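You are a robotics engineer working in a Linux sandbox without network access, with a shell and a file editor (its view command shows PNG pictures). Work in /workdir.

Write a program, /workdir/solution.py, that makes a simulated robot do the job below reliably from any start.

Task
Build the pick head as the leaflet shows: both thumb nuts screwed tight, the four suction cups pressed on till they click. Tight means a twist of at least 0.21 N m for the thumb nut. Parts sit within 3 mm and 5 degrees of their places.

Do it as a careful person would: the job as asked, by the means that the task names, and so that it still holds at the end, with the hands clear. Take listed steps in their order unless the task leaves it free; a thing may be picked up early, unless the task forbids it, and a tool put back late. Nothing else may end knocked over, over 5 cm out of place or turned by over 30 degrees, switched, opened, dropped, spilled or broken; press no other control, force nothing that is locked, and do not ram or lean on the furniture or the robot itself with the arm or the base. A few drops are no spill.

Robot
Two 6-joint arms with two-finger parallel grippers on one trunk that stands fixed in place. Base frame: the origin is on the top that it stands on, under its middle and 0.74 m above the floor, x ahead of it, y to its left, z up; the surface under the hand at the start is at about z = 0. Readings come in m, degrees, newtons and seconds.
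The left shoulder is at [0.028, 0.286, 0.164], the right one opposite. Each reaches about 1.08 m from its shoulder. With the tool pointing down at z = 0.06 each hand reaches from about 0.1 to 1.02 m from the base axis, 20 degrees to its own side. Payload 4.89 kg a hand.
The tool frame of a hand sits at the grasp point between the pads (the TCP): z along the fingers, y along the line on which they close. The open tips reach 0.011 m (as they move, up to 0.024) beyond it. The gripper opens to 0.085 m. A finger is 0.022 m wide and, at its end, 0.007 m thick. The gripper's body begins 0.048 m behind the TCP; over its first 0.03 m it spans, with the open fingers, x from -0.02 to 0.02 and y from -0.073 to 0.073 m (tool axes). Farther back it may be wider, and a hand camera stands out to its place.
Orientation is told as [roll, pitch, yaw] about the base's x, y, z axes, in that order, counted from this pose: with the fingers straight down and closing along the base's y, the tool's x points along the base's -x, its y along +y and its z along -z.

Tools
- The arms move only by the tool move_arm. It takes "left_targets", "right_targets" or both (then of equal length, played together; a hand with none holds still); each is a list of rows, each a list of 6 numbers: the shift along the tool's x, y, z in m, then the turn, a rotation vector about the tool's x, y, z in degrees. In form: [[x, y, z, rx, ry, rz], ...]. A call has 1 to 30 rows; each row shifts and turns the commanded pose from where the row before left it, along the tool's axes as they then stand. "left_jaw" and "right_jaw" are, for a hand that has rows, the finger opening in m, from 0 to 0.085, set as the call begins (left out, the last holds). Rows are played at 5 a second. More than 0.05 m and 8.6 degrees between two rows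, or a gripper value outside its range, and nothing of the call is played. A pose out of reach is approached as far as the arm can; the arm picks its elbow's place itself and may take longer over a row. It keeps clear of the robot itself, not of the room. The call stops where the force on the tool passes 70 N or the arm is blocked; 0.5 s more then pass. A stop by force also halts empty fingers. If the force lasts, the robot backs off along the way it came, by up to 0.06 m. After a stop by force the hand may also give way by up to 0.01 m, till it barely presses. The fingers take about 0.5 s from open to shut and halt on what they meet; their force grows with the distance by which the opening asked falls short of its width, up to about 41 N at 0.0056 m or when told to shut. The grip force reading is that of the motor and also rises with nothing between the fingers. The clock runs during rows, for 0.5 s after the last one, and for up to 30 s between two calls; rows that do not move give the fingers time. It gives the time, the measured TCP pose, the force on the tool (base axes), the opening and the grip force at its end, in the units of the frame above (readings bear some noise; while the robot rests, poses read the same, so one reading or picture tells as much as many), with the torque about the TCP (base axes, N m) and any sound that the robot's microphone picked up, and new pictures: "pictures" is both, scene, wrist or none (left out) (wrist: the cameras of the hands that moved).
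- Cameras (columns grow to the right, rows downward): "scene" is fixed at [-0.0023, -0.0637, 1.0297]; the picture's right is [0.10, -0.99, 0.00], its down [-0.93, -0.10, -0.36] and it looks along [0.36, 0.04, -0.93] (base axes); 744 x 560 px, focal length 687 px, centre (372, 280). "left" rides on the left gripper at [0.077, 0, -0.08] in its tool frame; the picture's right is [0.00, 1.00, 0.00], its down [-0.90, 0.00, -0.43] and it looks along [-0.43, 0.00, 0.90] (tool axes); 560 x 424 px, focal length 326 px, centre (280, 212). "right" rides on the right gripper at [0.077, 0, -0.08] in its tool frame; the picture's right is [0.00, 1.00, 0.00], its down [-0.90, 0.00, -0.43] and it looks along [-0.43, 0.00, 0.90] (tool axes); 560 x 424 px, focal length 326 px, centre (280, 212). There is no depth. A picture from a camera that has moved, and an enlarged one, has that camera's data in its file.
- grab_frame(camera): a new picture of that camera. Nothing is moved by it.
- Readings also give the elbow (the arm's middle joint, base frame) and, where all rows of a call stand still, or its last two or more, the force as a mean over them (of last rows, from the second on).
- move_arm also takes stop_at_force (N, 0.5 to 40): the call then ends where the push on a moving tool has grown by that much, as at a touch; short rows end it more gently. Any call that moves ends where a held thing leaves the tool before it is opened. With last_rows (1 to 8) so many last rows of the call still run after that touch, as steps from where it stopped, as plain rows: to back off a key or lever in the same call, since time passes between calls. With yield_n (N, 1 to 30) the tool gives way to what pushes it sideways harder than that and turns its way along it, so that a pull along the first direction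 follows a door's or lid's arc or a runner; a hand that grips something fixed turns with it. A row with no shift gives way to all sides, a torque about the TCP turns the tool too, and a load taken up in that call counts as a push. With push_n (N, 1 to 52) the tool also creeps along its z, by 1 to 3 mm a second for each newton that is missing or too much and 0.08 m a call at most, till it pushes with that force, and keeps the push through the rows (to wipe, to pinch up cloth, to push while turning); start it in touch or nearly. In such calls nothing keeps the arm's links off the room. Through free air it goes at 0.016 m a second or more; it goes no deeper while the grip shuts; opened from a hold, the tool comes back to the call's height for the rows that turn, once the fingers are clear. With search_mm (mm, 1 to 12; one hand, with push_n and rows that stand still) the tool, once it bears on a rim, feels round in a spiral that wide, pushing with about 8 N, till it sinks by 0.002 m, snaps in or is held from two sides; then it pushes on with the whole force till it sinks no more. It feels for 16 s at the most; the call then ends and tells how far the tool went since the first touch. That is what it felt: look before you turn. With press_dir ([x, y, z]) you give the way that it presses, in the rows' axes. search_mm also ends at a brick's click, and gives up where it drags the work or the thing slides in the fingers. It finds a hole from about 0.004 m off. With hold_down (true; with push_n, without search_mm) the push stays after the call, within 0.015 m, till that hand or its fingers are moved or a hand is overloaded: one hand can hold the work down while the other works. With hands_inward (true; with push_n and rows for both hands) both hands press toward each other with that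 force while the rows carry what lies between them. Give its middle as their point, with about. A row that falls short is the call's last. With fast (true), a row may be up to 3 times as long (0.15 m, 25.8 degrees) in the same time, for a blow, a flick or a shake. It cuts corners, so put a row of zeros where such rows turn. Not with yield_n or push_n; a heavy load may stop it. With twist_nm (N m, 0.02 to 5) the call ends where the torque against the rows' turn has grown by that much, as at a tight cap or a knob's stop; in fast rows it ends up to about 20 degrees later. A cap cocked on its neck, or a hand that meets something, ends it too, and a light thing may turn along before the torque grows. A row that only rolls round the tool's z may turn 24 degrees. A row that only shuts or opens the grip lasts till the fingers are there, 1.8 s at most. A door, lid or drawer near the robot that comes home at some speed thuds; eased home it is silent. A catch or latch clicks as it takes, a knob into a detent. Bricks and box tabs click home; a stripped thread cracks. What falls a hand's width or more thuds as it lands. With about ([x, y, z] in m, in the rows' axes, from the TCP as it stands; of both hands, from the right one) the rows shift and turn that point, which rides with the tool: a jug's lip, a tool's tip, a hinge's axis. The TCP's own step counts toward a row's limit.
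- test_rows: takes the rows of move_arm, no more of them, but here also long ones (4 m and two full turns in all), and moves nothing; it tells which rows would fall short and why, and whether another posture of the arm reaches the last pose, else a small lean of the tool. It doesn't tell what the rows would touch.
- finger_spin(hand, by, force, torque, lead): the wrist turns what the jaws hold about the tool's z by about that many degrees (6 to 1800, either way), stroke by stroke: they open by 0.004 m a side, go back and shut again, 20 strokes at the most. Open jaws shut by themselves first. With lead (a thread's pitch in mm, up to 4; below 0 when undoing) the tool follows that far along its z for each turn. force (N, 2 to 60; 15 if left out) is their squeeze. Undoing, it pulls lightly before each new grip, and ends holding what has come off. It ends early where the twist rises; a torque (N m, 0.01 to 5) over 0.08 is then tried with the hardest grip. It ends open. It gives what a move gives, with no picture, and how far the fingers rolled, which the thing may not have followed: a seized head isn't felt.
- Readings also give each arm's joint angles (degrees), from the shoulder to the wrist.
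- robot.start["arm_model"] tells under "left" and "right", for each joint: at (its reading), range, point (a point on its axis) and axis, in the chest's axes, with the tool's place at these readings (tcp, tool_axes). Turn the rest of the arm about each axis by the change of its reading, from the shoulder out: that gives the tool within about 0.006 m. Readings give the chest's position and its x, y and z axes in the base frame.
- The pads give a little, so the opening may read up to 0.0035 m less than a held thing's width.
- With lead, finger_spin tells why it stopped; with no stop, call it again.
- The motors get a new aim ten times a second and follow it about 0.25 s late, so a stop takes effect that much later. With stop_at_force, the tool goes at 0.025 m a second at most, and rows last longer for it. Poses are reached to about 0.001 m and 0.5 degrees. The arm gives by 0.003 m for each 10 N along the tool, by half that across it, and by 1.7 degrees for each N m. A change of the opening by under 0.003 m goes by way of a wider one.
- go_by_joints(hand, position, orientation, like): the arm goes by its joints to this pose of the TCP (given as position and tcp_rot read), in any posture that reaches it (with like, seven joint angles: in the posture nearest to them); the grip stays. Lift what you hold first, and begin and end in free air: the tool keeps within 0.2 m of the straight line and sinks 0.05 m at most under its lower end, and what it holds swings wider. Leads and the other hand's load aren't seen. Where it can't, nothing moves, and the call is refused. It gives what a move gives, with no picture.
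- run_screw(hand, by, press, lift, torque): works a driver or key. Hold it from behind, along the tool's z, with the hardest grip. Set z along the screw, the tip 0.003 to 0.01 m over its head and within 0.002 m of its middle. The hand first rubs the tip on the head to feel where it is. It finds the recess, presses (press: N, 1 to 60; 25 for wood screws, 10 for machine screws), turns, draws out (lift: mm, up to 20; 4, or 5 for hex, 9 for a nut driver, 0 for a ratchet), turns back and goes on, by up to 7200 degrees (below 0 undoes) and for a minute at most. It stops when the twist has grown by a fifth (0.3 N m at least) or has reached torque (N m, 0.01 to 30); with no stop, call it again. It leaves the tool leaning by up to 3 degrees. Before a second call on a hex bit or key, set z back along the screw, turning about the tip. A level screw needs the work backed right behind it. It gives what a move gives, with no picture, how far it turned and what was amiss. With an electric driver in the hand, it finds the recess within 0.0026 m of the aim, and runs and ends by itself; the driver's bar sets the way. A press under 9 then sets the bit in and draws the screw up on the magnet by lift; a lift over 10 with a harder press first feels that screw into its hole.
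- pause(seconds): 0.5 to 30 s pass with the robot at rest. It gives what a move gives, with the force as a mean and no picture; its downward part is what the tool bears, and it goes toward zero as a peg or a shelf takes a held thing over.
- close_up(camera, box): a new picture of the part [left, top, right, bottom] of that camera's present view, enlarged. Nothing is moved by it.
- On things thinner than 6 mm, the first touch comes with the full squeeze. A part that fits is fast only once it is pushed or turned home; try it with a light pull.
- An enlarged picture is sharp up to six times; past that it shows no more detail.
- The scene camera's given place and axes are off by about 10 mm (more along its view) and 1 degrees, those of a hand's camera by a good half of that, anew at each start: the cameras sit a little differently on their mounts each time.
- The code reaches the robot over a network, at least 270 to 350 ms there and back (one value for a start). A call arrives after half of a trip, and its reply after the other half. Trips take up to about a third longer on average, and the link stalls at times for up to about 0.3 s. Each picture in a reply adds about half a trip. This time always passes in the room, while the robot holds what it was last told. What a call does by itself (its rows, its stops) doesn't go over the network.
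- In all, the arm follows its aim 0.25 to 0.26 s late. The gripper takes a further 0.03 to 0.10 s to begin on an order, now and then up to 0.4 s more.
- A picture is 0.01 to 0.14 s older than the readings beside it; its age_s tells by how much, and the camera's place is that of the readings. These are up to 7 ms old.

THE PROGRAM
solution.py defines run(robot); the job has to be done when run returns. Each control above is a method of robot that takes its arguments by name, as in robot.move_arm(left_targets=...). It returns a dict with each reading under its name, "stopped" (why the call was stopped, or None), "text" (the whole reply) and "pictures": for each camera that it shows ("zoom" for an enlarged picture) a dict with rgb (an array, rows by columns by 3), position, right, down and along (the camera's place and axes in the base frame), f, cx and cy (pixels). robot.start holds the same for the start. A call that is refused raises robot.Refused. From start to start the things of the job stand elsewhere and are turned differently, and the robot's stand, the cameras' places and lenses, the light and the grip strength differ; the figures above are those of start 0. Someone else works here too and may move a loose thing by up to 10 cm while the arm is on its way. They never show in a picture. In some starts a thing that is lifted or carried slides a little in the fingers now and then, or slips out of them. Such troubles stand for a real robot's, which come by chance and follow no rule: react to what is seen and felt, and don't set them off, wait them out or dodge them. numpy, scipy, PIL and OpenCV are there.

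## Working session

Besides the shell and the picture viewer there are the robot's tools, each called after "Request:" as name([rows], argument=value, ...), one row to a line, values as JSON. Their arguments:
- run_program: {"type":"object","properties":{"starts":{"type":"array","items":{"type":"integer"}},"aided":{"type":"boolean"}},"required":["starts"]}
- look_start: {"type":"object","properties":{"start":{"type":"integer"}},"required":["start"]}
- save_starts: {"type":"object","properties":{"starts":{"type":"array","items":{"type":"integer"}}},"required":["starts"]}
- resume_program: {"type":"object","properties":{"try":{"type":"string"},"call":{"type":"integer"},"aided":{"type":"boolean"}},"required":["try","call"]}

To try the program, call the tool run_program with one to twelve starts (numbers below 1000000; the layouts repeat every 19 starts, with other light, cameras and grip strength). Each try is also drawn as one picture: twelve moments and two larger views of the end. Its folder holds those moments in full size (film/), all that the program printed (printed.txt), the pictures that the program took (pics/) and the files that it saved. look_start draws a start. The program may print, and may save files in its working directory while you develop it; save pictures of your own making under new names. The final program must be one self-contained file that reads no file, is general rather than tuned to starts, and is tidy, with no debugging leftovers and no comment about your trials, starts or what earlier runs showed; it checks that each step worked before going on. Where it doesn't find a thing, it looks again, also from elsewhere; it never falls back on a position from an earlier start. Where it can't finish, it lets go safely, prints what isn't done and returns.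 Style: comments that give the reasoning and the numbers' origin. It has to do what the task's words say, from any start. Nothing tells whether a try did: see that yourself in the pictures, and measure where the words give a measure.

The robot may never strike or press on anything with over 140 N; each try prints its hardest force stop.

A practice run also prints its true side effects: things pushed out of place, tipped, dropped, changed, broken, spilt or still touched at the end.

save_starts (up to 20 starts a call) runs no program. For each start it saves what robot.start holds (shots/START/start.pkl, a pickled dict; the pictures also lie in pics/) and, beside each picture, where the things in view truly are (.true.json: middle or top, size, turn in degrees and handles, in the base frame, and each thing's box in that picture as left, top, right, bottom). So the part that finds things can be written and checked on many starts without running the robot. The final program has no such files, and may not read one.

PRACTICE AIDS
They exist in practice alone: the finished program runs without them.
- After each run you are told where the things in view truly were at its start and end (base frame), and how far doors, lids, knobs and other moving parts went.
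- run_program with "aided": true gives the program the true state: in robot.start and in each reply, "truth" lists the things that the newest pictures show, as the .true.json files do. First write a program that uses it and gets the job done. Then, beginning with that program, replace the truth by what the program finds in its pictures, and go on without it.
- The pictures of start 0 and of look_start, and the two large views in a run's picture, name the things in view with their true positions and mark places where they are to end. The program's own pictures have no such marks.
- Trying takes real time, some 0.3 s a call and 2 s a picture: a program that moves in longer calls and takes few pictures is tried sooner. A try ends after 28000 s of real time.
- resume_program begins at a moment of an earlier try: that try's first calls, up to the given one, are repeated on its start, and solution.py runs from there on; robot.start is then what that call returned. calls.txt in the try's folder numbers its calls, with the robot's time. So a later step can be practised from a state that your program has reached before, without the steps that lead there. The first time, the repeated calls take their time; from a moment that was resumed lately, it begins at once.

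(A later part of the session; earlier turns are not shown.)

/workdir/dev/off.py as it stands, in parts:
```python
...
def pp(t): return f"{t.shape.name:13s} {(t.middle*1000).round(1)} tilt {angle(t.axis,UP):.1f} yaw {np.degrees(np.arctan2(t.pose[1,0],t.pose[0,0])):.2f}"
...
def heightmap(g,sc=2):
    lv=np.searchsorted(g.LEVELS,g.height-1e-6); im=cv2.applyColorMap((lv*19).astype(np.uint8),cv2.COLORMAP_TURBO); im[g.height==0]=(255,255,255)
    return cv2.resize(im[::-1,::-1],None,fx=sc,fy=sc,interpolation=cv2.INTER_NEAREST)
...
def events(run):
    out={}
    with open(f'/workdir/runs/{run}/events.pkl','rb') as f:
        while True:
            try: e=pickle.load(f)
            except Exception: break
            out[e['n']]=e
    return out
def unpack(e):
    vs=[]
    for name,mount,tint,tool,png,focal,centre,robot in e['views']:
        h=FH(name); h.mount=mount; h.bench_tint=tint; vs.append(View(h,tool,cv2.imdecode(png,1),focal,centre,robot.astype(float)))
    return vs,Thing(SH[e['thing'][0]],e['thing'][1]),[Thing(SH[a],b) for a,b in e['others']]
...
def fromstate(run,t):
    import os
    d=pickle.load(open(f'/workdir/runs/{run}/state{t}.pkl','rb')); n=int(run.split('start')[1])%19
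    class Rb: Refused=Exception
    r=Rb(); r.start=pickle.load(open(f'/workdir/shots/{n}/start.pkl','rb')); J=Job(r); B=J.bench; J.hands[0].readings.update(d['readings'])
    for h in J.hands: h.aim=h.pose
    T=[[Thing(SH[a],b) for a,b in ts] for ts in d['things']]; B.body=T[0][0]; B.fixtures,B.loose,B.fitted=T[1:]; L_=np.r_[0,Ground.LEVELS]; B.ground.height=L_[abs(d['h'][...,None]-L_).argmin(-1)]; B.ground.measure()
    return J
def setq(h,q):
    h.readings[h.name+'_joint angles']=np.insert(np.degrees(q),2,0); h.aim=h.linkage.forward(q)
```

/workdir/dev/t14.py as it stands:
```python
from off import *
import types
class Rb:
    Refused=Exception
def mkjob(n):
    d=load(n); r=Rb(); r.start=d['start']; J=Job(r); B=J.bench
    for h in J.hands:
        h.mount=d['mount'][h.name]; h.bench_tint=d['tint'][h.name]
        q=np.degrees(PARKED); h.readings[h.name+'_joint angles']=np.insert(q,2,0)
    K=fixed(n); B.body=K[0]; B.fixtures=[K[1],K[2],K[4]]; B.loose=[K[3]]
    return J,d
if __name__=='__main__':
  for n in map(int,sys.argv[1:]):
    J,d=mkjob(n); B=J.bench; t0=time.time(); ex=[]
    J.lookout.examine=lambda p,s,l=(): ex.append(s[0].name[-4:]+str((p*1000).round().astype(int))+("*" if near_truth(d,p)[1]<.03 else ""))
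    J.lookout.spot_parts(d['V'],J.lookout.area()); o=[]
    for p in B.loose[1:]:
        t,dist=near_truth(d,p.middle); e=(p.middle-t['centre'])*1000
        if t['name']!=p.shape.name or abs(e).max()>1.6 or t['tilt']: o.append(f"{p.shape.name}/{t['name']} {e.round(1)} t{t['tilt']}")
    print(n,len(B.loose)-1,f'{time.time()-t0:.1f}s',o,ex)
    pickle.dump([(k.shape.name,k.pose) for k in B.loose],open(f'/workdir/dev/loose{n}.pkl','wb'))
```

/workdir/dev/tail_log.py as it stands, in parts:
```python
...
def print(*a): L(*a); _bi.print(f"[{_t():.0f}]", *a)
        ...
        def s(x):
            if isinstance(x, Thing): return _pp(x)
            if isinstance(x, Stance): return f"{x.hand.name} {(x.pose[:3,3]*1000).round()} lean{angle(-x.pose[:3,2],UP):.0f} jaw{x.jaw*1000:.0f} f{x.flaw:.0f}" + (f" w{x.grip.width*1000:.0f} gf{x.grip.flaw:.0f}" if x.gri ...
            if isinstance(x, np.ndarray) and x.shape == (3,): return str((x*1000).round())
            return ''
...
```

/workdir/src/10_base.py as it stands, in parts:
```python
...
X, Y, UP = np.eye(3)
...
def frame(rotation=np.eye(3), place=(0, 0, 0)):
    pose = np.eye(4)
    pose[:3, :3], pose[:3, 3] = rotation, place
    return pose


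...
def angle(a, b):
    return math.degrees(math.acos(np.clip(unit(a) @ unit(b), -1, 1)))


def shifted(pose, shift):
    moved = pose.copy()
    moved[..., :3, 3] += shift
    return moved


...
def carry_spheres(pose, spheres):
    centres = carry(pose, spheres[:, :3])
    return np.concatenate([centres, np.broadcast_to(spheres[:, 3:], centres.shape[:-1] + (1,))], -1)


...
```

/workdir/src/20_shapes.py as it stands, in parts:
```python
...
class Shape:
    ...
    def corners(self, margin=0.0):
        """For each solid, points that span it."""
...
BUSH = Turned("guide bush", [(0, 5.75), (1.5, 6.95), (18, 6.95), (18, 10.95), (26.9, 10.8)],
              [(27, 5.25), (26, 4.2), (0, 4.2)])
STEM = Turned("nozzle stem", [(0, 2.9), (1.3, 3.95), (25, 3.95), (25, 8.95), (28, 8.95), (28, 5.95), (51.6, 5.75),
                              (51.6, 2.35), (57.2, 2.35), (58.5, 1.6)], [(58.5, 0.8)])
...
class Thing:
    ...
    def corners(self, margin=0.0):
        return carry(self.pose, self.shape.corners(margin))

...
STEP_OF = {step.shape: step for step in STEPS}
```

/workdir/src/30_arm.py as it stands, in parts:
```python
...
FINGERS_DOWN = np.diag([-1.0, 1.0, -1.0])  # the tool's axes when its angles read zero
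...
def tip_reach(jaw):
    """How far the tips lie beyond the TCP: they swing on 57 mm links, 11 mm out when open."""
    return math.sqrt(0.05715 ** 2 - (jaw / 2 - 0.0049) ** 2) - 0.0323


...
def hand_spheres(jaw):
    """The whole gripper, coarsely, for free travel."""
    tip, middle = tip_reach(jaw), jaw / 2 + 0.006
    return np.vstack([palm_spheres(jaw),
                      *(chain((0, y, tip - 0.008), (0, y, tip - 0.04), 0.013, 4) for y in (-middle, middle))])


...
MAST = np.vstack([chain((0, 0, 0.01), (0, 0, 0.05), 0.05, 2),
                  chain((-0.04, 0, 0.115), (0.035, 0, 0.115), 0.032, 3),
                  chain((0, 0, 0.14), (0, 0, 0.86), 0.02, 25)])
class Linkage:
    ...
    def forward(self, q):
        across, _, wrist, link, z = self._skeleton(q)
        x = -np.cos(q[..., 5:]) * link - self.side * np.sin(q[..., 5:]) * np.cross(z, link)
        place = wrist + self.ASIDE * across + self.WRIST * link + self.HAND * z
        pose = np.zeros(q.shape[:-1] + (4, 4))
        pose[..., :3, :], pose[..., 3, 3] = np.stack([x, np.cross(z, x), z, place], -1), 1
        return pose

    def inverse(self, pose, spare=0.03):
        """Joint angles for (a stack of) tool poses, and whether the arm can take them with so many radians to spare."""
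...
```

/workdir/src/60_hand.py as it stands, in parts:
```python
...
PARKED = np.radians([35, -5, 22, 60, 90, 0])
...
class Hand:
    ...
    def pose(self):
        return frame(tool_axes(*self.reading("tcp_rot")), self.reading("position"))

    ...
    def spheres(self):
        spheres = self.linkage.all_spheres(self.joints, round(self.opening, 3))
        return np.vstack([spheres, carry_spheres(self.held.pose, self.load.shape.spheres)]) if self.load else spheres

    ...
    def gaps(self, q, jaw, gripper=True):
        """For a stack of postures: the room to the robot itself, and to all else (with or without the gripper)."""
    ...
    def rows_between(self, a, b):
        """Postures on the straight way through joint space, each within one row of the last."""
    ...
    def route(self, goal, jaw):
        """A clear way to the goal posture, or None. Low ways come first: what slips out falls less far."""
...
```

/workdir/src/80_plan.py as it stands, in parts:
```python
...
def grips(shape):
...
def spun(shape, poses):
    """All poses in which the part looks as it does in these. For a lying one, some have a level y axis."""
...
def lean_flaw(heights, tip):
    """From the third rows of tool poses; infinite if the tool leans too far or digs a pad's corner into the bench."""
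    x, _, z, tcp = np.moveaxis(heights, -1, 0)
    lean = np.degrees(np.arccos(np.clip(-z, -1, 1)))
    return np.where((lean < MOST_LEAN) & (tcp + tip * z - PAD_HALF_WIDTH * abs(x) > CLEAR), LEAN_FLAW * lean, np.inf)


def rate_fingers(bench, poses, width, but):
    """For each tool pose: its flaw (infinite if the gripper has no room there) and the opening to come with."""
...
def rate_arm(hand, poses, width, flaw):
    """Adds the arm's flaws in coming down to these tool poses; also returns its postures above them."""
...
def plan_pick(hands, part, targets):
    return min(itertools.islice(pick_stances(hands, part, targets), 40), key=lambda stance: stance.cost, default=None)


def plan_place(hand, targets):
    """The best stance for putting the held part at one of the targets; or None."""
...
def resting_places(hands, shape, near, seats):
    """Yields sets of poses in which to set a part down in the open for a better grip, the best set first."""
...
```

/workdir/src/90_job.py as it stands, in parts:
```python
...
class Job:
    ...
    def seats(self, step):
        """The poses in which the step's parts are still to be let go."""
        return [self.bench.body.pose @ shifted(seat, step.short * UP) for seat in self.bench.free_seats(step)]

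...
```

View /workdir/runs/018_start54/film.png

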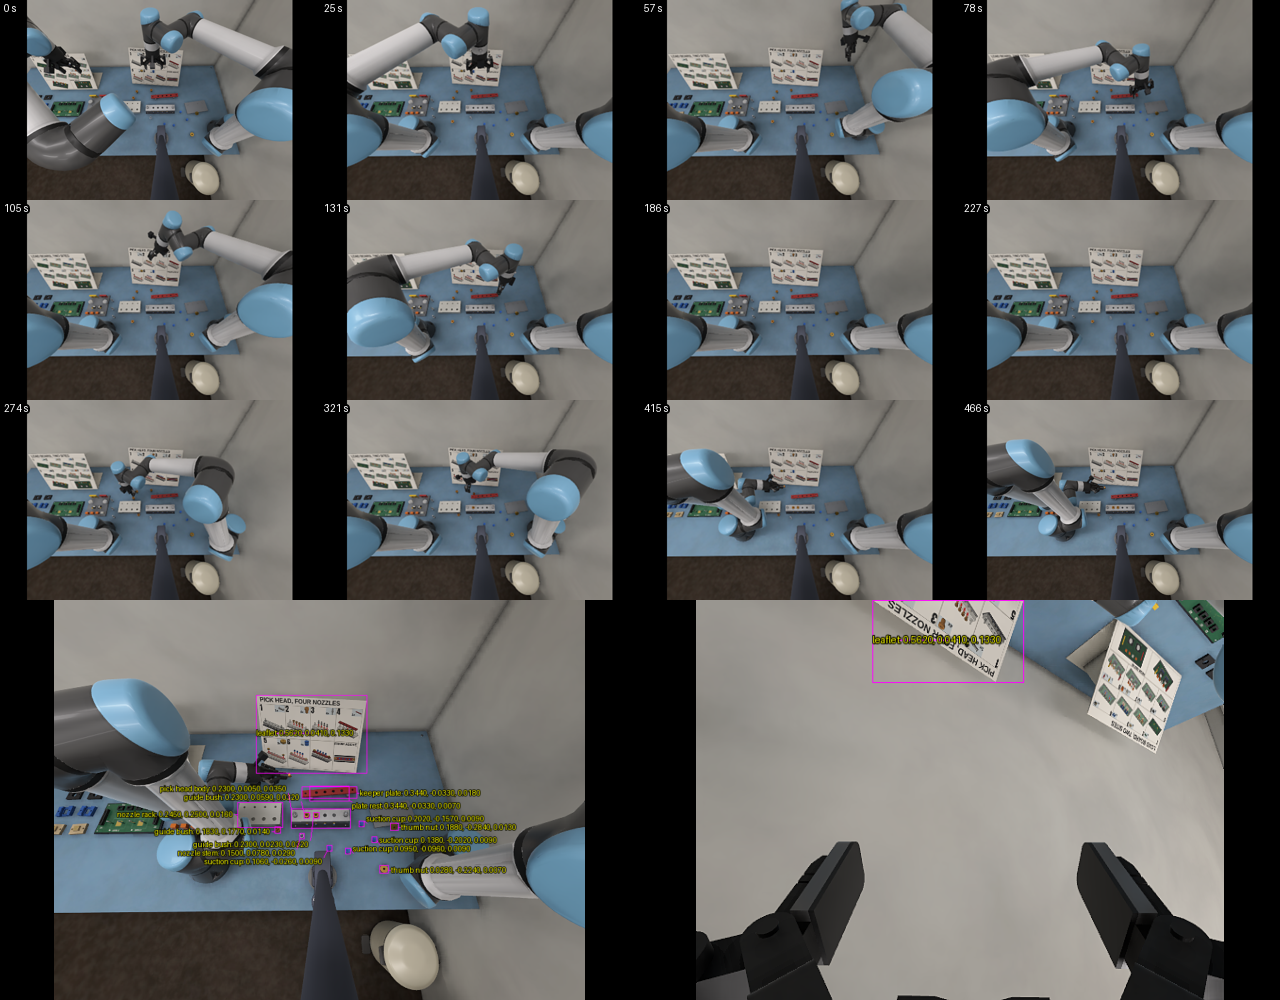

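```bash
cd /workdir; tail -12 runs/018_start54/log.txt | cut -c1-300; ls runs/018_start54 | tr '\n' ' '; cat > dev/t42.py <<'EOF'
from off import *
J=fromstate('018_start54',401); B=J.bench; h=J.hands[0]
print(np.degrees(h.joints).round(1), h.pose[:3,3], h.other.is_parked)
def parts(q,jaw=.014):
    root,fore,wrist=h.linkage.spheres(q); g=carry_spheres(h.linkage.forward(q),hand_spheres(jaw))
    def gp(a,b):
        d=np.linalg.norm(a[:,None,:3]-b[None,:,:3],axis=-1)-a[:,None,3]-b[None,:,3]; i,j=np.unravel_index(d.argmin(),d.shape); return f'{d.min()*1000:4.0f}({i},{j})'
    return ' '.join(['wr-root',gp(wrist,root),'grip-root',gp(g,root),'grip-fore',gp(g,fore),'mast',gp(np.vstack([root,fore,wrist,g]),MAST),'bench',str((h.gaps(q[None],jaw)[1]*1000).round())])
for dz in (-.06,-.04,-.0185,0,.02,.05,.1,.2,.3):
    q,a=h.linkage.inverse(shifted(h.pose,dz*UP)); print(dz,a,np.degrees(q).round(),parts(q))
print(h.route(PARKED,.014) is not None)
EOF
cd dev; OMP_NUM_THREADS=1 timeout 500 python3 t42.py
```

```text
[ 444.6 c171] setback: there is no clear way for the left arm
[ 444.6 c171] recover
[ 444.6 c172]     move_arm l {'stop_at_force': 6} at [393.  163.1  93.7] [25.2, 54.3, 137.5] op13.6 F[-0.8, -1.1, -0.7] T-0.04
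[ 451.4 c172] set_down
[ 451.4 c172] setback: there is no clear way for the left arm
[ 451.4 c172] stopped: too many setbacks
[ 451.4 c172] finish
[ 451.4 c172] set_down
[ 451.4 c173]     move_arm l {'stop_at_force': 6} at [392.7 162.8  76. ] [25.2, 54.3, 137.5] op13.6 F[0.5, 0.1, -0.8] T-0.04 left hand out of reach, approached as far as the arm can: row 6 (row 6: the arm would meet the robot's body; short by 0.004 m and 0.0 degrees)
[ 465.5 c173] stopped: the left arm fell short
[ 465.5 c173] not done: 2 x guide bush to fit, 4 x nozzle stem to fit, 1 x keeper plate to fit, 2 x thumb nut to fit, 4 x suction cup to fit
[ 465.5 c173] fitted 2 real 546 cpu 113 calls 173
calls.txt events.pkl film film.png log.txt pics printed.txt solution.py state246.pkl state305.pkl state393.pkl state395.pkl state401.pkl state408.pkl state414.pkl state422.pkl state430.pkl state437.pkl state444.pkl [-16.2   2.3 158.8 163.2  31.8 109.4] [0.393  0.1631 0.0937] True
-0.06 True [-16.  25. 160. 188.  32. 109.] wr-root   23(5,10) grip-root  158(3,8) grip-fore  155(3,15) mast  194(8,4) bench [9.]
-0.04 True [-16.  17. 160. 180.  32. 109.] wr-root   22(5,10) grip-root  154(3,8) grip-fore  155(3,15) mast  194(8,4) bench [28.]
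-0.0185 True [-16.   9. 160. 171.  32. 109.] wr-root   26(5,10) grip-root  152(3,8) grip-fore  155(3,15) mast  194(8,4) bench [28.]
0 True [-16.   2. 159. 163.  32. 109.] wr-root   31(5,11) grip-root  152(3,8) grip-fore  155(3,15) mast  194(8,4) bench [28.]
0.02 True [-16.  -4. 158. 155.  32. 109.] wr-root   38(5,11) grip-root  153(3,8) grip-fore  155(3,15) mast  194(8,4) bench [29.]
0.05 True [-16. -13. 155. 144.  32. 109.] wr-root   52(5,11) grip-root  158(3,8) grip-fore  155(3,15) mast  169(24,20) bench [29.]
0.1 True [-16. -24. 151. 129.  32. 109.] wr-root   82(5,11) grip-root  167(7,8) grip-fore  155(3,15) mast  156(24,19) bench [46.]
0.2 True [-16. -34. 138. 107.  32. 109.] wr-root  151(5,13) grip-root  206(6,8) grip-fore  155(3,15) mast  164(24,18) bench [91.]
0.3 True [-16. -36. 124.  91.  32. 109.] wr-root  214(5,14) grip-root  268(6,8) grip-fore  155(3,15) mast  168(24,17) bench [91.]
True
```

```bash
cd /workdir; sed -n '1,400p' runs/018_start42/log.txt | grep -v "  spot " | grep -n -E "setback|pick|set_down|review|examine|search|NO|insert|load |recheck|left the tool" | cut -c1-210 | sed -n '1,130p'
```

```text
5:[ 168.6 c59] examine [372. 300.   8.]
6:[ 191.7 c65]   #3 search stem [363.4 297.2   8.8] t98.0 L0.57
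7:[ 191.7 c65] pick bush [350.9 247.1  13.4] t0.0 right [351. 247.  37.] lean0 jaw34 f0 w22 gf0
8:[ 207.8 c69]   #4 _rck/recheck bush [351.2 246.8  13.4] t0.0 d[ 0.3 -0.4] 0.0 L0.93 
9:[ 207.8 c69]   #5 _rck/recheck stem [320.8 206.1  29.3] t0.0 d[-0.2  0.1] -0.0 L0.54 
10:[ 207.8 c69]   #6 _rck/recheck stem [364.  296.7   8.8] t98.0 d[ 0.6 -0.6] -0.0 L0.57 
13:[ 218.3 c73] insert
14:[ 221.2 c76]   #7 load bush [231.4  58.3 103.2] t0.5 d[-0.1 -0.1 -1.7] 0.2 L0.77
20:[ 231.8 c84] pick bush [148.   12.5  13.5] t0.0 right [148.  13.  37.] lean0 jaw34 f4 w22 gf0
21:[ 240.1 c87]   #11 _rck/recheck bush [147.7  12.3  13.4] t0.0 d[-0.3 -0.2] -0.0 L0.94 
24:[ 248.8 c90] setback: the fingers didn't get the guide bush
26:[ 251.3 c92] review [148.  13.  13.]
27:[ 265.2 c98]   #12 review/track_body body [229.7   4.8  35.5] t0.0 d[-0.3 -0.2] -0.0 L0.92 
28:[ 265.2 c98]   #13 review bush [147.7  12.3  13.4] t0.0 d[0. 0.] 0.0 L0.00 NO
30:[ 265.2 c98] pick bush [90.1 68.8 13.4] t0.0 left [97. 71. 41.] lean15 jaw34 f13 w22 gf5
31:[ 282.4 c102]   #14 _rck/recheck bush [89.7 68.3 13.4] t0.0 d[-0.4 -0.5] -0.0 L0.92 
34:[ 298.2 c106] insert
35:[ 300.4 c109]   #15 load bush [230.1 -14.4 104.1] t0.3 d[ 0.  0. -0.] 0.0 L0.50
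41:[ 310.8 c117] pick bush [170.2 288.1  13.4] t0.0 left [174. 286.  39.] lean15 jaw29 f10 w22 gf2
42:[ 323.1 c121]   #19 _rck/recheck bush [169.7 287.7  13.4] t0.0 d[-0.4 -0.4] -0.0 L0.84 
45:[ 333.2 c125] insert
46:[ 339.5 c128]   #20 load bush [231.1  22.4 105.7] t0.2 d[ 0.  0. -0.] 0.0 L0.67
51:[ 348.4 c135] pick bush [212.2 368.2  13.4] t0.0 left [217. 367.  39.] lean15 jaw29 f13 w22 gf2
52:[ 354.7 c138]   #24 _rck/recheck bush [211.9 367.5  13.4] t0.0 d[-0.3 -0.7] -0.0 L0.92 
55:[ 367.1 c142] insert
56:[ 371.0 c145]   #25 load bush [228.2 -50.9 105.3] t0.0 d[0. 0. 0.] 0.0 L0.80
62:[ 381.3 c153] pick stem [138.6 101.3  29.3] t0.0 left [139. 101.  55.] lean0 jaw24 f2 w12 gf2
63:[ 385.5 c156]   #29 _rck/recheck stem [138.6 100.8  29.3] t0.0 d[-0.1 -0.5] -0.0 L0.57 
66:[ 395.4 c160] insert
67:[ 397.5 c163]   #30 load stem [228.5  56.9 120.2] t0.1 d[ 0. -0.  0.] 0.0 L0.48
72:[ 406.9 c170] pick stem [320.8 206.1  29.3] t0.0 left [321. 206.  55.] lean0 jaw24 f2 w12 gf2
73:[ 411.1 c173]   #34 _rck/recheck stem [320.6 205.9  29.3] t0.0 d[-0.2 -0.1] -0.0 L0.69 
76:[ 421.1 c177] insert
77:[ 423.7 c180]   #35 load stem [227.8  22.5 120.5] t0.2 d[0. 0. 0.] 0.0 L0.30
82:[ 433.4 c187] pick stem [343.8 402.   29.3] t0.0 left [344. 397.  57.] lean15 jaw24 f10 w12 gf5
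83:[ 438.9 c190]   #39 _rck/recheck stem [343.1 401.8  29.3] t0.0 d[-0.7 -0.2] -0.0 L0.66 
86:[ 448.7 c194] insert
87:[ 454.5 c197]   #40 load stem [229.5 -12.5 118.4] t0.1 d[0. 0. 0.] 0.0 L0.45
92:[ 464.3 c204] pick stem [364.  296.7   8.8] t98.0 right [378. 303.  29.] lean8 jaw24 f11 w12 gf8
93:[ 479.8 c208]   #44 _rck/recheck stem [363.8 297.2   8.8] t98.0 d[-0.1  0.4] 0.3 L0.61 
96:[ 490.0 c212] insert
97:[ 490.0 c212] set_down
98:[ 496.5 c215]   #45 load stem [398.6 179.1  75.8] t98.1 d[0. 0. 0.] 0.0 L0.62
100:[ 504.7 c218] examine [399. 179.  11.]
101:[ 511.8 c224]   #46 search stem [403.  182.1   8.8] t98.0 L0.60
102:[ 511.8 c224] pick stem [403.  182.1   8.8] t98.0 right [394. 195.  29.] lean8 jaw24 f12 w12 gf8
103:[ 522.5 c227]   #47 _rck/recheck stem [403.1 182.1   8.8] t98.0 d[0.2 0. ] 0.1 L0.61 
104:[ 522.5 c227]   #48 _rck/recheck plate [368.5  42.4  18. ] t0.0 d[-0.4  0.4] -0.0 L0.98 
107:[ 532.6 c231] insert
108:[ 532.6 c231] set_down
109:[ 532.6 c232]     move_arm r {} at [394.3 196.4  92.9] [-0.1, 8.1, 124.4] op0.2 F[0.0, 0.1, -0.3] T-0.02 stopped in row 1 (right hand): the held thing left the tool; the commanded pose is now the measured o
110:[ 535.7 c232] setback: the right arm stopped: stopped in row 1 (right hand): the held thing left the tool; the commanded pose is now the measured one
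112:[ 538.0 c234] review [403. 183.  73.]
113:[ 548.6 c240]   #49 review plate [368.4  42.6  18. ] t0.0 d[-0.2  0.2] -0.0 L0.97 
115:[ 548.6 c240] examine [383. 205.   8.]
116:[ 557.6 c246]   #50 search stem [385.2 202.6   8.8] t98.0 L0.61
117:[ 557.6 c246] pick stem [385.2 202.6   8.8] t98.0 right [377. 216.  29.] lean8 jaw24 f11 w12 gf8
118:[ 566.5 c249]   #51 _rck/recheck stem [384.7 202.8   8.8] t98.0 d[-0.6  0.2] -0.0 L0.62 
121:[ 576.6 c253] insert
122:[ 576.6 c253] set_down
123:[ 581.0 c256]   #52 load stem [400.  180.3  75.4] t98.1 d[ 0.  0. -0.] 0.0 L0.58
125:[ 589.1 c259] examine [400. 180.  11.]
126:[ 596.2 c265]   #53 search stem [400.5 180.8   8.8] t97.8 L0.78
127:[ 596.2 c265] pick stem [400.5 180.8   8.8] t97.8 right [392. 194.  29.] lean8 jaw24 f12 w12 gf8
128:[ 606.4 c268]   #54 _rck/recheck stem [400.8 180.7   8.8] t97.8 d[ 0.3 -0.1] 0.0 L0.62 
129:[ 606.4 c268]   #55 _rck/recheck plate [368.5  42.2  18. ] t0.0 d[ 0.2 -0.5] -0.0 L0.98 
132:[ 616.4 c272] insert
133:[ 616.4 c272] set_down
134:[ 620.5 c275]   #56 load stem [401.3 179.7  76. ] t97.8 d[-0.  0.  0.] 0.0 L0.63
136:[ 628.6 c278] examine [400. 181.  10.]
137:[ 635.7 c284]   #57 search stem [400.1 180.8   8.9] t97.7 L0.77
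138:[ 635.7 c284] pick stem [400.1 180.8   8.9] t97.7 right [392. 194.  29.] lean8 jaw24 f12 w12 gf8
139:[ 646.5 c287]   #58 _rck/recheck stem [400.  180.8   8.9] t97.7 d[-0.1  0.1] 0.0 L0.60 
140:[ 646.5 c287]   #59 _rck/recheck plate [368.3  42.5  18. ] t0.0 d[-0.2  0.3] 0.0 L0.97 
143:[ 656.8 c291] insert
144:[ 656.8 c291] set_down
145:[ 661.2 c294]   #60 load stem [400.9 180.4  76.9] t98.2 d[ 0. -0.  0.] 0.0 L0.61
147:[ 669.5 c297] examine [401. 180.  10.]
148:[ 676.5 c303]   #61 search stem [400.6 179.8   9. ] t97.8 L0.76
149:[ 676.5 c303] pick stem [400.6 179.8   9. ] t97.8 right [393. 193.  29.] lean8 jaw24 f12 w12 gf8
150:[ 686.3 c306]   #62 _rck/recheck stem [400.4 179.9   9. ] t97.8 d[-0.1  0.2] -0.0 L0.58 
151:[ 686.3 c306]   #63 _rck/recheck plate [368.4  42.6  18. ] t0.0 d[0.1 0.1] 0.0 L0.97 
154:[ 696.6 c310] insert
155:[ 696.6 c310] set_down
156:[ 701.1 c313]   #64 load stem [400.  180.4  75.2] t97.8 d[ 0. -0.  0.] 0.0 L0.63
158:[ 709.3 c316] examine [400. 180.  10.]
159:[ 716.4 c322]   #65 search stem [400.  179.6   9. ] t97.7 L0.77
160:[ 716.4 c322] pick stem [400.  179.6   9. ] t97.7 right [392. 193.  29.] lean8 jaw24 f12 w12 gf8
161:[ 727.2 c325]   #66 _rck/recheck stem [399.9 179.1   9. ] t97.7 d[ 0.  -0.4] 0.2 L0.60 
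162:[ 727.2 c325]   #67 _rck/recheck plate [368.2  42.2  18. ] t0.0 d[-0.2 -0.4] 0.0 L0.98 
165:[ 737.6 c329] insert
166:[ 737.6 c329] set_down
167:[ 742.3 c332]   #68 load stem [399.8 179.6  75.5] t98.2 d[ 0. -0.  0.] 0.0 L0.64
169:[ 750.6 c335] examine [401. 180.  11.]
170:[ 757.6 c341]   #69 search stem [400.9 179.6   8.7] t97.7 L0.76
171:[ 757.6 c341] pick stem [400.9 179.6   8.7] t97.7 right [393. 193.  29.] lean8 jaw24 f12 w12 gf8
172:[ 768.7 c344]   #70 _rck/recheck stem [400.7 179.5   8.7] t97.7 d[-0.2 -0. ] 0.1 L0.60 
173:[ 768.7 c344]   #71 _rck/recheck plate [368.1  42.4  18. ] t0.0 d[-0.1  0.2] -0.0 L0.98 
176:[ 778.5 c348] insert
177:[ 778.5 c348] set_down
178:[ 782.8 c351]   #72 load stem [399.1 180.7  75.4] t97.7 d[ 0.  0. -0.] 0.0 L0.59
180:[ 791.0 c354] examine [401. 180.  11.]
181:[ 798.1 c360]   #73 search stem [402.  179.8   8.3] t97.6 L0.77
182:[ 798.1 c360] pick stem [402.  179.8   8.3] t97.6 right [394. 193.  28.] lean8 jaw24 f11 w12 gf8
183:[ 809.3 c363]   #74 _rck/recheck stem [401.9 179.8   8.3] t97.6 d[-0.1  0. ] 0.0 L0.60 
184:[ 809.3 c363]   #75 _rck/recheck plate [368.3  42.5  18. ] t0.0 d[0.3 0.1] -0.0 L0.98 
187:[ 819.6 c367] insert
188:[ 819.6 c367] set_down
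189:[ 823.9 c370]   #76 load stem [400.1 179.5  75.6] t98.0 d[-0.  0.  0.] 0.0 L0.64
191:[ 832.1 c373] examine [401. 179.  10.]
192:[ 839.2 c379]   #77 search stem [401.7 178.7   8.5] t97.8 L0.76
193:[ 839.2 c379] pick stem [401.7 178.7   8.5] t97.8 right [394. 192.  28.] lean8 jaw24 f12 w12 gf8
194:[ 850.4 c382]   #78 _rck/recheck stem [401.6 178.9   8.5] t97.8 d[-0.1  0.3] 0.0 L0.61 
195:[ 850.4 c382]   #79 _rck/recheck plate [368.3  42.7  18. ] t0.0 d[-0.   0.2] -0.0 L0.97 
198:[ 860.8 c386] insert
199:[ 860.8 c386] set_down
200:[ 865.2 c389]   #80 load stem [400.7 180.2  75.5] t98.1 d[-0.  0. -0.] 0.0 L0.55
202:[ 873.5 c392] examine [401. 181.  11.]
203:[ 880.5 c398]   #81 search stem [401.  181.1   8.6] t97.9 L0.74
204:[ 880.5 c398] pick stem [401.  181.1   8.6] t97.9 right [393. 195.  29.] lean8 jaw24 f12 w12 gf8
205:[ 891.6 c401]   #82 _rck/recheck stem [400.8 181.3   8.6] t97.9 d[-0.1  0.3] 0.1 L0.62 
206:[ 891.6 c401]   #83 _rck/recheck plate [368.1  42.7  18. ] t0.0 d[-0.2 -0. ] 0.0 L0.98 
209:[ 902.3 c405] insert
210:[ 902.3 c405] set_down
211:[ 907.3 c408]   #84 load stem [399.8 180.1  74.9] t97.9 d[ 0.  0. -0.] 0.0 L0.63
213:[ 915.7 c411] examine [400. 180.  11.]
214:[ 922.7 c417]   #85 search stem [400.5 179.7   8.6] t97.8 L0.78
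215:[ 922.7 c417] stopped: too many setbacks
```

```bash
cd /workdir; cat > dev/t43.py <<'EOF'
from off import *
J=fromstate('018_start42',535); B=J.bench
for h in J.hands: setq(h,PARKED)
print([pp(p) for p in B.loose if p.shape is STEM], B.ground.sides)
st=STEP_OF[STEM]; seats=J.seats(st); print([s[:3,3] for s in seats])
cv2.imwrite('/workdir/pics/m.png',heightmap(B.ground,3))
goals=spun(STEM,seats); G=grips(STEM)
import collections
res=collections.defaultdict(lambda:[0,0,0,0])
for g in G:
    tilt=round(np.degrees(np.arctan2(g.pose[0,2],-g.pose[2,2])))
    if abs(g.pose[2,1])>.5 or not 30<=abs(tilt)<=60 or g.width<.01: continue
    f,_=rate_fingers(B,goals@g.pose,g.width,None); r=res[tilt]; r[0]+=1; r[1]+=np.isfinite(f).any()
    for k,h in enumerate(J.hands):
        a,_=rate_arm(h,goals@g.pose,g.width,f); r[2+k]+=np.isfinite(a).any()
        if np.isfinite(a).any() and g.flaw<12: print(tilt,h.name,round(g.flaw),round(a.min()),a.argmin()*15)
print(dict(res))
EOF
cd dev; OMP_NUM_THREADS=1 timeout 500 python3 t43.py | tail -40
```

```text
-30 right 12 4 300
-30 left 7 4 315
-30 right 7 4 315
-30 left 9 4 315
-30 right 9 4 315
-30 left 9 4 330
-30 right 9 4 330
-30 left 11 4 300
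-30 right 11 4 300
-30 left 11 4 345
-30 right 11 4 345
-30 left 10 4 315
-30 right 10 4 315
-30 left 12 4 315
-30 right 12 4 315
-30 left 12 4 330
-30 right 12 4 330
-30 left 11 4 315
-30 right 11 4 315
-45 left 11 7 315
-45 right 11 7 315
-45 left 9 7 345
-45 right 9 7 345
-45 left 11 7 330
-45 right 11 7 330
-45 left 10 7 345
-45 right 10 7 345
-45 left 12 7 345
-45 right 12 7 345
-45 left 11 7 255
-45 right 11 7 255
-60 left 11 9 240
-60 right 11 9 240
-60 left 9 9 240
-60 right 9 9 255
-60 left 10 9 240
-60 right 10 9 255
-60 left 11 9 240
-60 right 11 9 255
{60: [36, np.int64(36), np.int64(36), np.int64(36)], 45: [50, np.int64(50), np.int64(50), np.int64(50)], 30: [63, np.int64(63), np.int64(63), np.int64(63)], -30: [63, np.int64(63), np.int64(63), np.int64(63)], -45: [50, np.int64(50), np.int64(50), np.int64(50)], -60: [36, np.int64(36), np.int64(36), np.int64(36)]}
```

```bash
cd /workdir; cat > dev/t43.py <<'EOF'
from off import *
J=fromstate('018_start42',535); B=J.bench
for h in J.hands: setq(h,PARKED)
st=STEP_OF[STEM]; seats=J.seats(st)
E=events('018_start42'); _,part,_=unpack(E[57]); print(pp(part),part.corners()[...,2].min())
B.loose.append(part); J.spot=part.middle
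print(plan_pick(J.hands,part,seats))
for tg in J.resting_places(STEM):
    print(len(tg),[((t[:2,3]*1000).round().tolist(),round(np.degrees(np.arctan2(t[1,2],t[0,2])))) for t in tg])
src=spun(STEM,[part.pose]); G=grips(STEM)
import collections
res=collections.defaultdict(lambda:[0,0,0,0,0])
for g in G:
    tilt=round(np.degrees(np.arctan2(g.pose[0,2],-g.pose[2,2])))
    if abs(g.pose[2,1])>.5 or not 30<=abs(tilt)<=60 or g.width<.01: continue
    r=res[tilt]; r[0]+=1; r[1]+=int(np.isfinite(lean_flaw((src@g.pose)[:,2],tip_reach(g.width))).any())
    f,_=rate_fingers(B,src@g.pose,g.width,part); r[2]+=int(np.isfinite(f).any())
    for k,h in enumerate(J.hands):
        a,_=rate_arm(h,src@g.pose,g.width,f); r[3+k]+=int(np.isfinite(a).any())
print(dict(res))
im=heightmap(B.ground,3); cv2.imwrite('/workdir/pics/m.png',im)
EOF
cd dev; OMP_NUM_THREADS=1 timeout 500 python3 t43.py | tail -40
```

```text
nozzle stem   [400.1 180.8   8.9] tilt 97.7 yaw -57.70 0.00018769687165017673
Stance(hand=<S.Hand object at 0x7f282a934690>, pose=array([[ 0.3971, -0.8651,  0.3065,  0.3865],
       [-0.6848, -0.5017, -0.5286,  0.2042],
       [ 0.6111,  0.    , -0.7916,  0.0287],
       [ 0.    ,  0.    ,  0.    ,  1.    ]]), jaw=np.float64(0.024), flaw=np.float64(75.35173857643997), cost=np.float64(80.28499736300776), grip=Grip(pose=array([[-0.5   ,  0.    ,  0.866 , -0.0232],
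       [ 0.    ,  1.    ,  0.    ,  0.    ],
       [-0.866 ,  0.    , -0.5   ,  0.0534],
       [ 0.    ,  0.    ,  0.    ,  1.    ]]), width=np.float64(0.012), flaw=np.float64(18.0)), risk=np.float64(42.70191488020097))
11 [([371.0, 320.0], 0), ([414.0, 345.0], -120), ([509.0, 380.0], 180), ([494.0, 405.0], -120), ([371.0, -260.0], 0), ([414.0, -285.0], 120), ([429.0, -260.0], 180), ([414.0, -235.0], -120), ([369.0, 220.0], 180), ([354.0, 245.0], -120), ([326.0, 245.0], -60)]
24 [([371.0, 320.0], 0), ([386.0, 295.0], 60), ([414.0, 295.0], 120), ([429.0, 320.0], 180), ([414.0, 345.0], -120), ([386.0, 345.0], -60), ([451.0, 380.0], 0), ([466.0, 355.0], 60), ([494.0, 355.0], 120), ([509.0, 380.0], 180), ([494.0, 405.0], -120), ([466.0, 405.0], -60), ([371.0, -260.0], 0), ([386.0, -285.0], 60), ([414.0, -285.0], 120), ([429.0, -260.0], 180), ([414.0, -235.0], -120), ([386.0, -235.0], -60), ([311.0, 220.0], 0), ([326.0, 195.0], 60), ([354.0, 195.0], 120), ([369.0, 220.0], 180), ([354.0, 245.0], -120), ([326.0, 245.0], -60)]
{60: [36, 8, 2, 2, 2], 45: [50, 9, 7, 0, 7], 30: [63, 0, 0, 0, 0], -30: [63, 0, 0, 0, 0], -45: [50, 9, 0, 0, 0], -60: [36, 8, 2, 2, 2]}
```

```bash
cd /workdir; cat dev/mc.py; ls runs/*/survey.pkl; grep -h -E "left the tool" runs/01[3-8]*/log.txt | cut -c1-100; ls runs | tail -20
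```

```text
from t14 import *
rng=np.random.default_rng(int(sys.argv[1])); N=int(sys.argv[2])
ATT={BUSH:[0,180,77.5,77.5],STEM:[97.7],NUT:[0,180,90],CUP:[0,180,86,86]}
def rest(shape,xy,yaw,tilt,floor=0):
    t=posed(shape,np.r_[xy,0],turn(UP,yaw)@turn(Y,tilt)); pts=surf(t); t.pose[2,3]+=floor-pts[:,2].min(); return t
def surf(t):
    P=t.shape.profile; z=np.r_[P[:,0],np.linspace(0,P[-1,0],12)]; r=np.r_[P[:,1],np.interp(z[len(P):],*P.T)]
    return carry(t.pose,np.vstack([ring(a,b,spacing=2*math.pi*a/16)[:,0] for a,b in zip(r,z)]))
def free(B,t):
    p=surf(t); p=p[p[:,2]>.002]; g=B.ground
    return g.aside_of(p)[0].min()>0 and all(o.distance(p).min()>0 for o in B.things() if math.dist(o.middle,t.middle)<o.shape.radius+.04) and np.hypot(p[:,0],p[:,1]).min()>.055 and all(np.hypot(*(p[:,:2]-f).T).min()>.08 for f in FEET)
res=[]; pics=[]
for n in map(int,sys.argv[3:]):
    J,d=mkjob(n); B=J.bench
    ALL=[Thing(SH[a],b) for a,b in pickle.load(open(f'/workdir/dev/loose{n}.pkl','rb'))]; B.loose=ALL
    B.ground.carve(d['V'],B.things()); order=[p for st in STEPS for p in ALL if p.shape is st.shape]
    k=0
    while k<N:
        i=rng.integers(len(order)); p=order[i]
        if p.shape is PLATE or p.pose[2,3]>.005: continue
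        B.loose=order[i+1:]; B.fitted=[]
        for q in order[:i]: B.fitted.append(Thing(q.shape,B.free_seats(STEP_OF[q.shape])[0]))
        st=STEP_OF[p.shape]; tilt=rng.choice(ATT[p.shape]); yaw=rng.uniform(0,360); xy=p.middle[:2].copy()
        if not free(B,rest(p.shape,xy,yaw,tilt)): continue
        dr=(turn(UP,yaw+90+rng.normal(0,30))@X)[:2]; hit=False
        for s in range(int(rng.uniform(20,150)/2)):
            if free(B,rest(p.shape,xy+dr*.002,yaw,tilt)): xy+=dr*.002
            else: hit=True; break
        if hit and rng.random()<.6:
            for s in range(60):
                y2=yaw+rng.normal(0,5); x2=xy+dr*.001+rng.normal(0,.0005,2)
                if free(B,rest(p.shape,x2,y2,tilt)): xy,yaw=x2,y2
        if not hit and rng.random()<.7: continue
        k+=1; t=rest(p.shape,xy,yaw,tilt); t0=time.time(); chain_=[]; cur=t; ok=False
        for hop in range(4):
            B.loose=order[i+1:]+[cur]; s=None
            for j,T in enumerate(itertools.chain([J.seats(st)],resting_places(J.hands,p.shape,cur.middle,J.seats(st)))):
                if s:=plan_pick(J.hands,cur,T): break
            if not s: chain_.append('NONE'); break
            chain_.append(f"{j}:w{s.grip.width*1000:.0f}f{s.flaw:.0f}")
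            if j==0: ok=True; break
            B.loose=order[i+1:]; h=s.hand; h.load=Thing(p.shape,np.linalg.inv(s.grip.pose)); h.width=s.grip.width
            pl=plan_place(h,T); new=Thing(p.shape,pl.pose@h.load.pose) if pl else None; h.load=None
            if not pl: chain_.append('NOPLACE'); break
            a=angle(new.axis,UP); cur=rest(p.shape,new.middle[:2],math.degrees(math.atan2(new.axis[1],new.axis[0])),min(ATT[p.shape],key=lambda x:abs(x-a)))
        B.loose=order[i+1:]; near=min(B.things(),key=lambda o:o.distance(surf(t)).min()); dd=near.distance(surf(t)).min()
        print(n,p.shape.name[-4:],tilt,(xy*1000).round(),'hit '+(near.shape.name[-5:] if dd<.003 else 'ground') if hit else 'open',*chain_,f'{time.time()-t0:.1f}s','' if ok else '<<<<<<',flush=True); res.append(ok)
print(np.mean(res),len(res))
runs/009_start18/survey.pkl
runs/010_start0/survey.pkl
runs/010_start1/survey.pkl
runs/010_start10/survey.pkl
runs/010_start11/survey.pkl
runs/010_start16/survey.pkl
runs/010_start17/survey.pkl
runs/010_start2/survey.pkl
runs/010_start3/survey.pkl
runs/010_start4/survey.pkl
runs/010_start7/survey.pkl
[ 242.6 c103]     move_arm r {} at [367.5 213.2 102.5] [0.0, 0.0, -83.3] op0.0 F[-0.1, 0.3, 0.4] T0.
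[ 243.8 c103] setback: the right arm stopped: stopped in row 1 (right hand): the held thing left the
[ 349.1 c177]     move_arm r {} at [228.5 290.8 120.9] [0.0, 0.2, 95.4] op0.0 F[-0.6, 0.0, 0.0] T0.0
[ 350.1 c177] setback: the right arm stopped: stopped in row 1 (right hand): the held thing left the
[ 254.2 c117]     move_arm r {} at [452.2 241.6 102.4] [0.0, -0.1, -87.4] op0.2 F[-0.1, -0.3, 0.5] T
[ 255.4 c117] setback: the right arm stopped: stopped in row 2 (right hand): the held thing left the
[ 803.5 c377]     move_arm r {} at [225.7 207.3  92.7] [0.5, 38.1, 1.7] op0.0 F[-0.6, 0.8, -0.2] T0.
[ 804.5 c377] setback: the right arm stopped: stopped in row 2 (right hand): the held thing left the
[ 532.6 c232]     move_arm r {} at [394.3 196.4  92.9] [-0.1, 8.1, 124.4] op0.2 F[0.0, 0.1, -0.3] T-
[ 535.7 c232] setback: the right arm stopped: stopped in row 1 (right hand): the held thing left the
[ 244.9 c80]     move_arm r {} at [123.3 216.5 103.6] [0.0, 0.1, 21.2] op0.0 F[0.2, 0.1, 1.4] T0.01 
[ 246.0 c80] setback: the right arm stopped: stopped in row 1 (right hand): the held thing left the 
[ 304.4 c119]     move_arm r {} at [401.4  79.5 102.6] [0.1, 0.2, 75.1] op0.0 F[-0.5, 0.7, -0.6] T-0
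[ 305.5 c119] setback: the right arm stopped: stopped in row 1 (right hand): the held thing left the
010_start7
010_start9
011_start1
011_start10
012_start1
012_start10
013_start1
013_start10
014_start0
014_start10
015_start0
015_start10
016_start23
016_start26
017_start22
017_start35
018_start21
018_start30
018_start42
018_start54
```

```bash
cd /workdir; cat > dev/t42.py <<'EOF'
from off import *
J=fromstate('018_start54',395); B=J.bench; h=J.hands[0]; J.hand=h
E=events('018_start54'); vs,part,_=unpack(E[21]); h.load=Thing(BUSH,np.linalg.inv(vs[0].tool)@part.pose); h.width=.014; J.spot=part.middle
print(np.degrees(h.joints).round())
for tg in J.resting_places(BUSH):
    print(len(tg),angle(tg[0][:3,2],UP),[((t[:2,3]*1000).round().tolist(),round(np.degrees(np.arctan2(t[1,2],t[0,2])))) for t in tg][:12])
    for k in range(4):
        s=plan_place(h,tg)
        if not s: break
        q,a=h.linkage.inverse(s.hover,spare=.01); r=h.route(q,.014)
        print('  ',(s.pose[:3,3]*1000).round(),round(s.flaw),np.degrees(q).round(),h.gaps(q[None],.014),r is not None); h.mishaps.append(q)
    h.mishaps=[]
cv2.imwrite('/workdir/pics/m.png',heightmap(B.ground,2))
EOF
cd dev; OMP_NUM_THREADS=1 timeout 500 python3 t42.py
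```

```text
[-16.   2. 159. 163.  32. 109.]
4 0.0 [([380.0, 160.0], 0), ([400.0, 260.0], 0), ([400.0, 0.0], 0), ([460.0, 340.0], 0)]
21 78.0 [([367.0, 160.0], 0), ([373.0, 149.0], 60), ([387.0, 149.0], 120), ([393.0, 160.0], 180), ([387.0, 171.0], -120), ([373.0, 171.0], -60), ([387.0, 260.0], 0), ([393.0, 249.0], 60), ([407.0, 249.0], 120), ([413.0, 260.0], 180), ([407.0, 271.0], -120), ([393.0, 271.0], -60)]
   [383. 242.  28.] 67 [ 40.  14. 143. 162. 148. -77.] (array([0.0209]), array([0.0621])) False
   [383. 242.  28.] 80 [ 40.  14. 143. 162. 148. -77.] (array([0.0209]), array([0.0621])) False
   [383. 242.  28.] 93 [ 40.  14. 143. 162. 148. -77.] (array([0.0209]), array([0.0621])) False
   [393. 237.  28.] 105 [ 38.  15. 126. 112. 143. -72.] (array([0.0156]), array([0.0584])) False
24 78.0 [([367.0, 160.0], 0), ([373.0, 149.0], 60), ([387.0, 149.0], 120), ([393.0, 160.0], 180), ([387.0, 171.0], -120), ([373.0, 171.0], -60), ([387.0, 260.0], 0), ([393.0, 249.0], 60), ([407.0, 249.0], 120), ([413.0, 260.0], 180), ([407.0, 271.0], -120), ([393.0, 271.0], -60)]
   [448. 319.  29.] 9 [  24.   17.  140.  166.  146. -100.] (array([0.0396]), array([0.0394])) False
   [443. 322.  28.] 13 [  23.   22.  147.  198.  143. -107.] (array([0.0425]), array([0.0621])) True
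   [443. 322.  28.] 25 [  23.   22.  147.  198.  143. -107.] (array([0.0425]), array([0.0621])) True
   [443. 322.  28.] 38 [  23.   22.  147.  198.  143. -107.] (array([0.0425]), array([0.0621])) True
4 180.0 [([380.0, 160.0], 0), ([400.0, 260.0], 0), ([400.0, 0.0], 0), ([460.0, 340.0], 0)]
   [441. 329.  33.] 7 [ 10.   9. 154. 201. 117.  31.] (array([0.0643]), array([0.0348])) True
   [400. 238.  33.] 7 [ 30.  13. 120. 106. 128. 130.] (array([0.0474]), array([0.0506])) True
   [389. 241.  33.] 7 [ 34.   6. 136. 138. 135.  96.] (array([0.0492]), array([0.0579])) True
   [389.  19.  33.] 7 [ 24.  15. 145. 199.  65. -27.] (array([0.1211]), array([0.0461])) True
```

```bash
cd /workdir; cat >> dev/t42.py <<'EOF'
def dbg(self,goal,jaw):
    ends = np.array([self.joints, goal]); own_room, end_room = self.gaps(ends, jaw); print(own_room,end_room)
    poses=self.linkage.forward(ends); in_front = frame(FINGERS_DOWN, (0.36, -0.15 * self.linkage.side, 0))
    for detour, height in itertools.product((False, True), (0, 0.1, 0.14, 0.2, 0.27, 0.34, 0.42)):
        stops = np.array([poses[0], *[in_front] * detour, poses[1]]); stops[:, 2, 3] = np.maximum(stops[:, 2, 3], height)
        q, able = self.linkage.inverse(stops, spare=0)
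        if detour: q[1, 5] = ends[:, 5].mean()
        if not able.all(): print(detour,height,able); continue
        corners = [ends[0], *q, ends[1]]
        legs = [self.rows_between(a, b) for a, b in itertools.pairwise(corners) if abs(a - b).max() > 1e-4]
        print(detour,height,[((self.gaps(l,jaw)[0].min()*1000).round().item(),(self.gaps(l,jaw)[1].min()*1000).round().item()) for l in legs])
dbg(h,np.radians([24,17,140,166,146,-100]),.014)
EOF
cd dev; OMP_NUM_THREADS=1 timeout 500 python3 t42.py | tail -15
```

```text
[0.0313 0.0399] [0.028  0.0354]
False 0 [(26.0, -62.0)]
False 0.1 [(33.0, 28.0), (26.0, -54.0), (40.0, 35.0)]
False 0.14 [(40.0, 29.0), (26.0, -11.0), (40.0, 35.0)]
False 0.2 [(49.0, 28.0), (26.0, 28.0), (40.0, 35.0)]
False 0.27 [(52.0, 25.0), (26.0, 74.0), (40.0, 35.0)]
False 0.34 [(51.0, 23.0), (26.0, 59.0), (40.0, 35.0)]
False 0.42 [(54.0, 7.0), (26.0, 51.0), (40.0, 29.0)]
True 0 [(37.0, -48.0), (25.0, -48.0)]
True 0.1 [(33.0, 28.0), (41.0, 1.0), (25.0, 29.0), (40.0, 35.0)]
True 0.14 [(40.0, 29.0), (58.0, 10.0), (25.0, 46.0), (40.0, 35.0)]
True 0.2 [(49.0, 28.0), (95.0, 56.0), (25.0, 72.0), (40.0, 35.0)]
True 0.27 [(52.0, 25.0), (106.0, 59.0), (25.0, 70.0), (40.0, 35.0)]
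True 0.34 [(51.0, 23.0), (106.0, 55.0), (25.0, 64.0), (40.0, 35.0)]
True 0.42 [(54.0, 7.0), (106.0, 59.0), (25.0, 59.0), (40.0, 29.0)]
```

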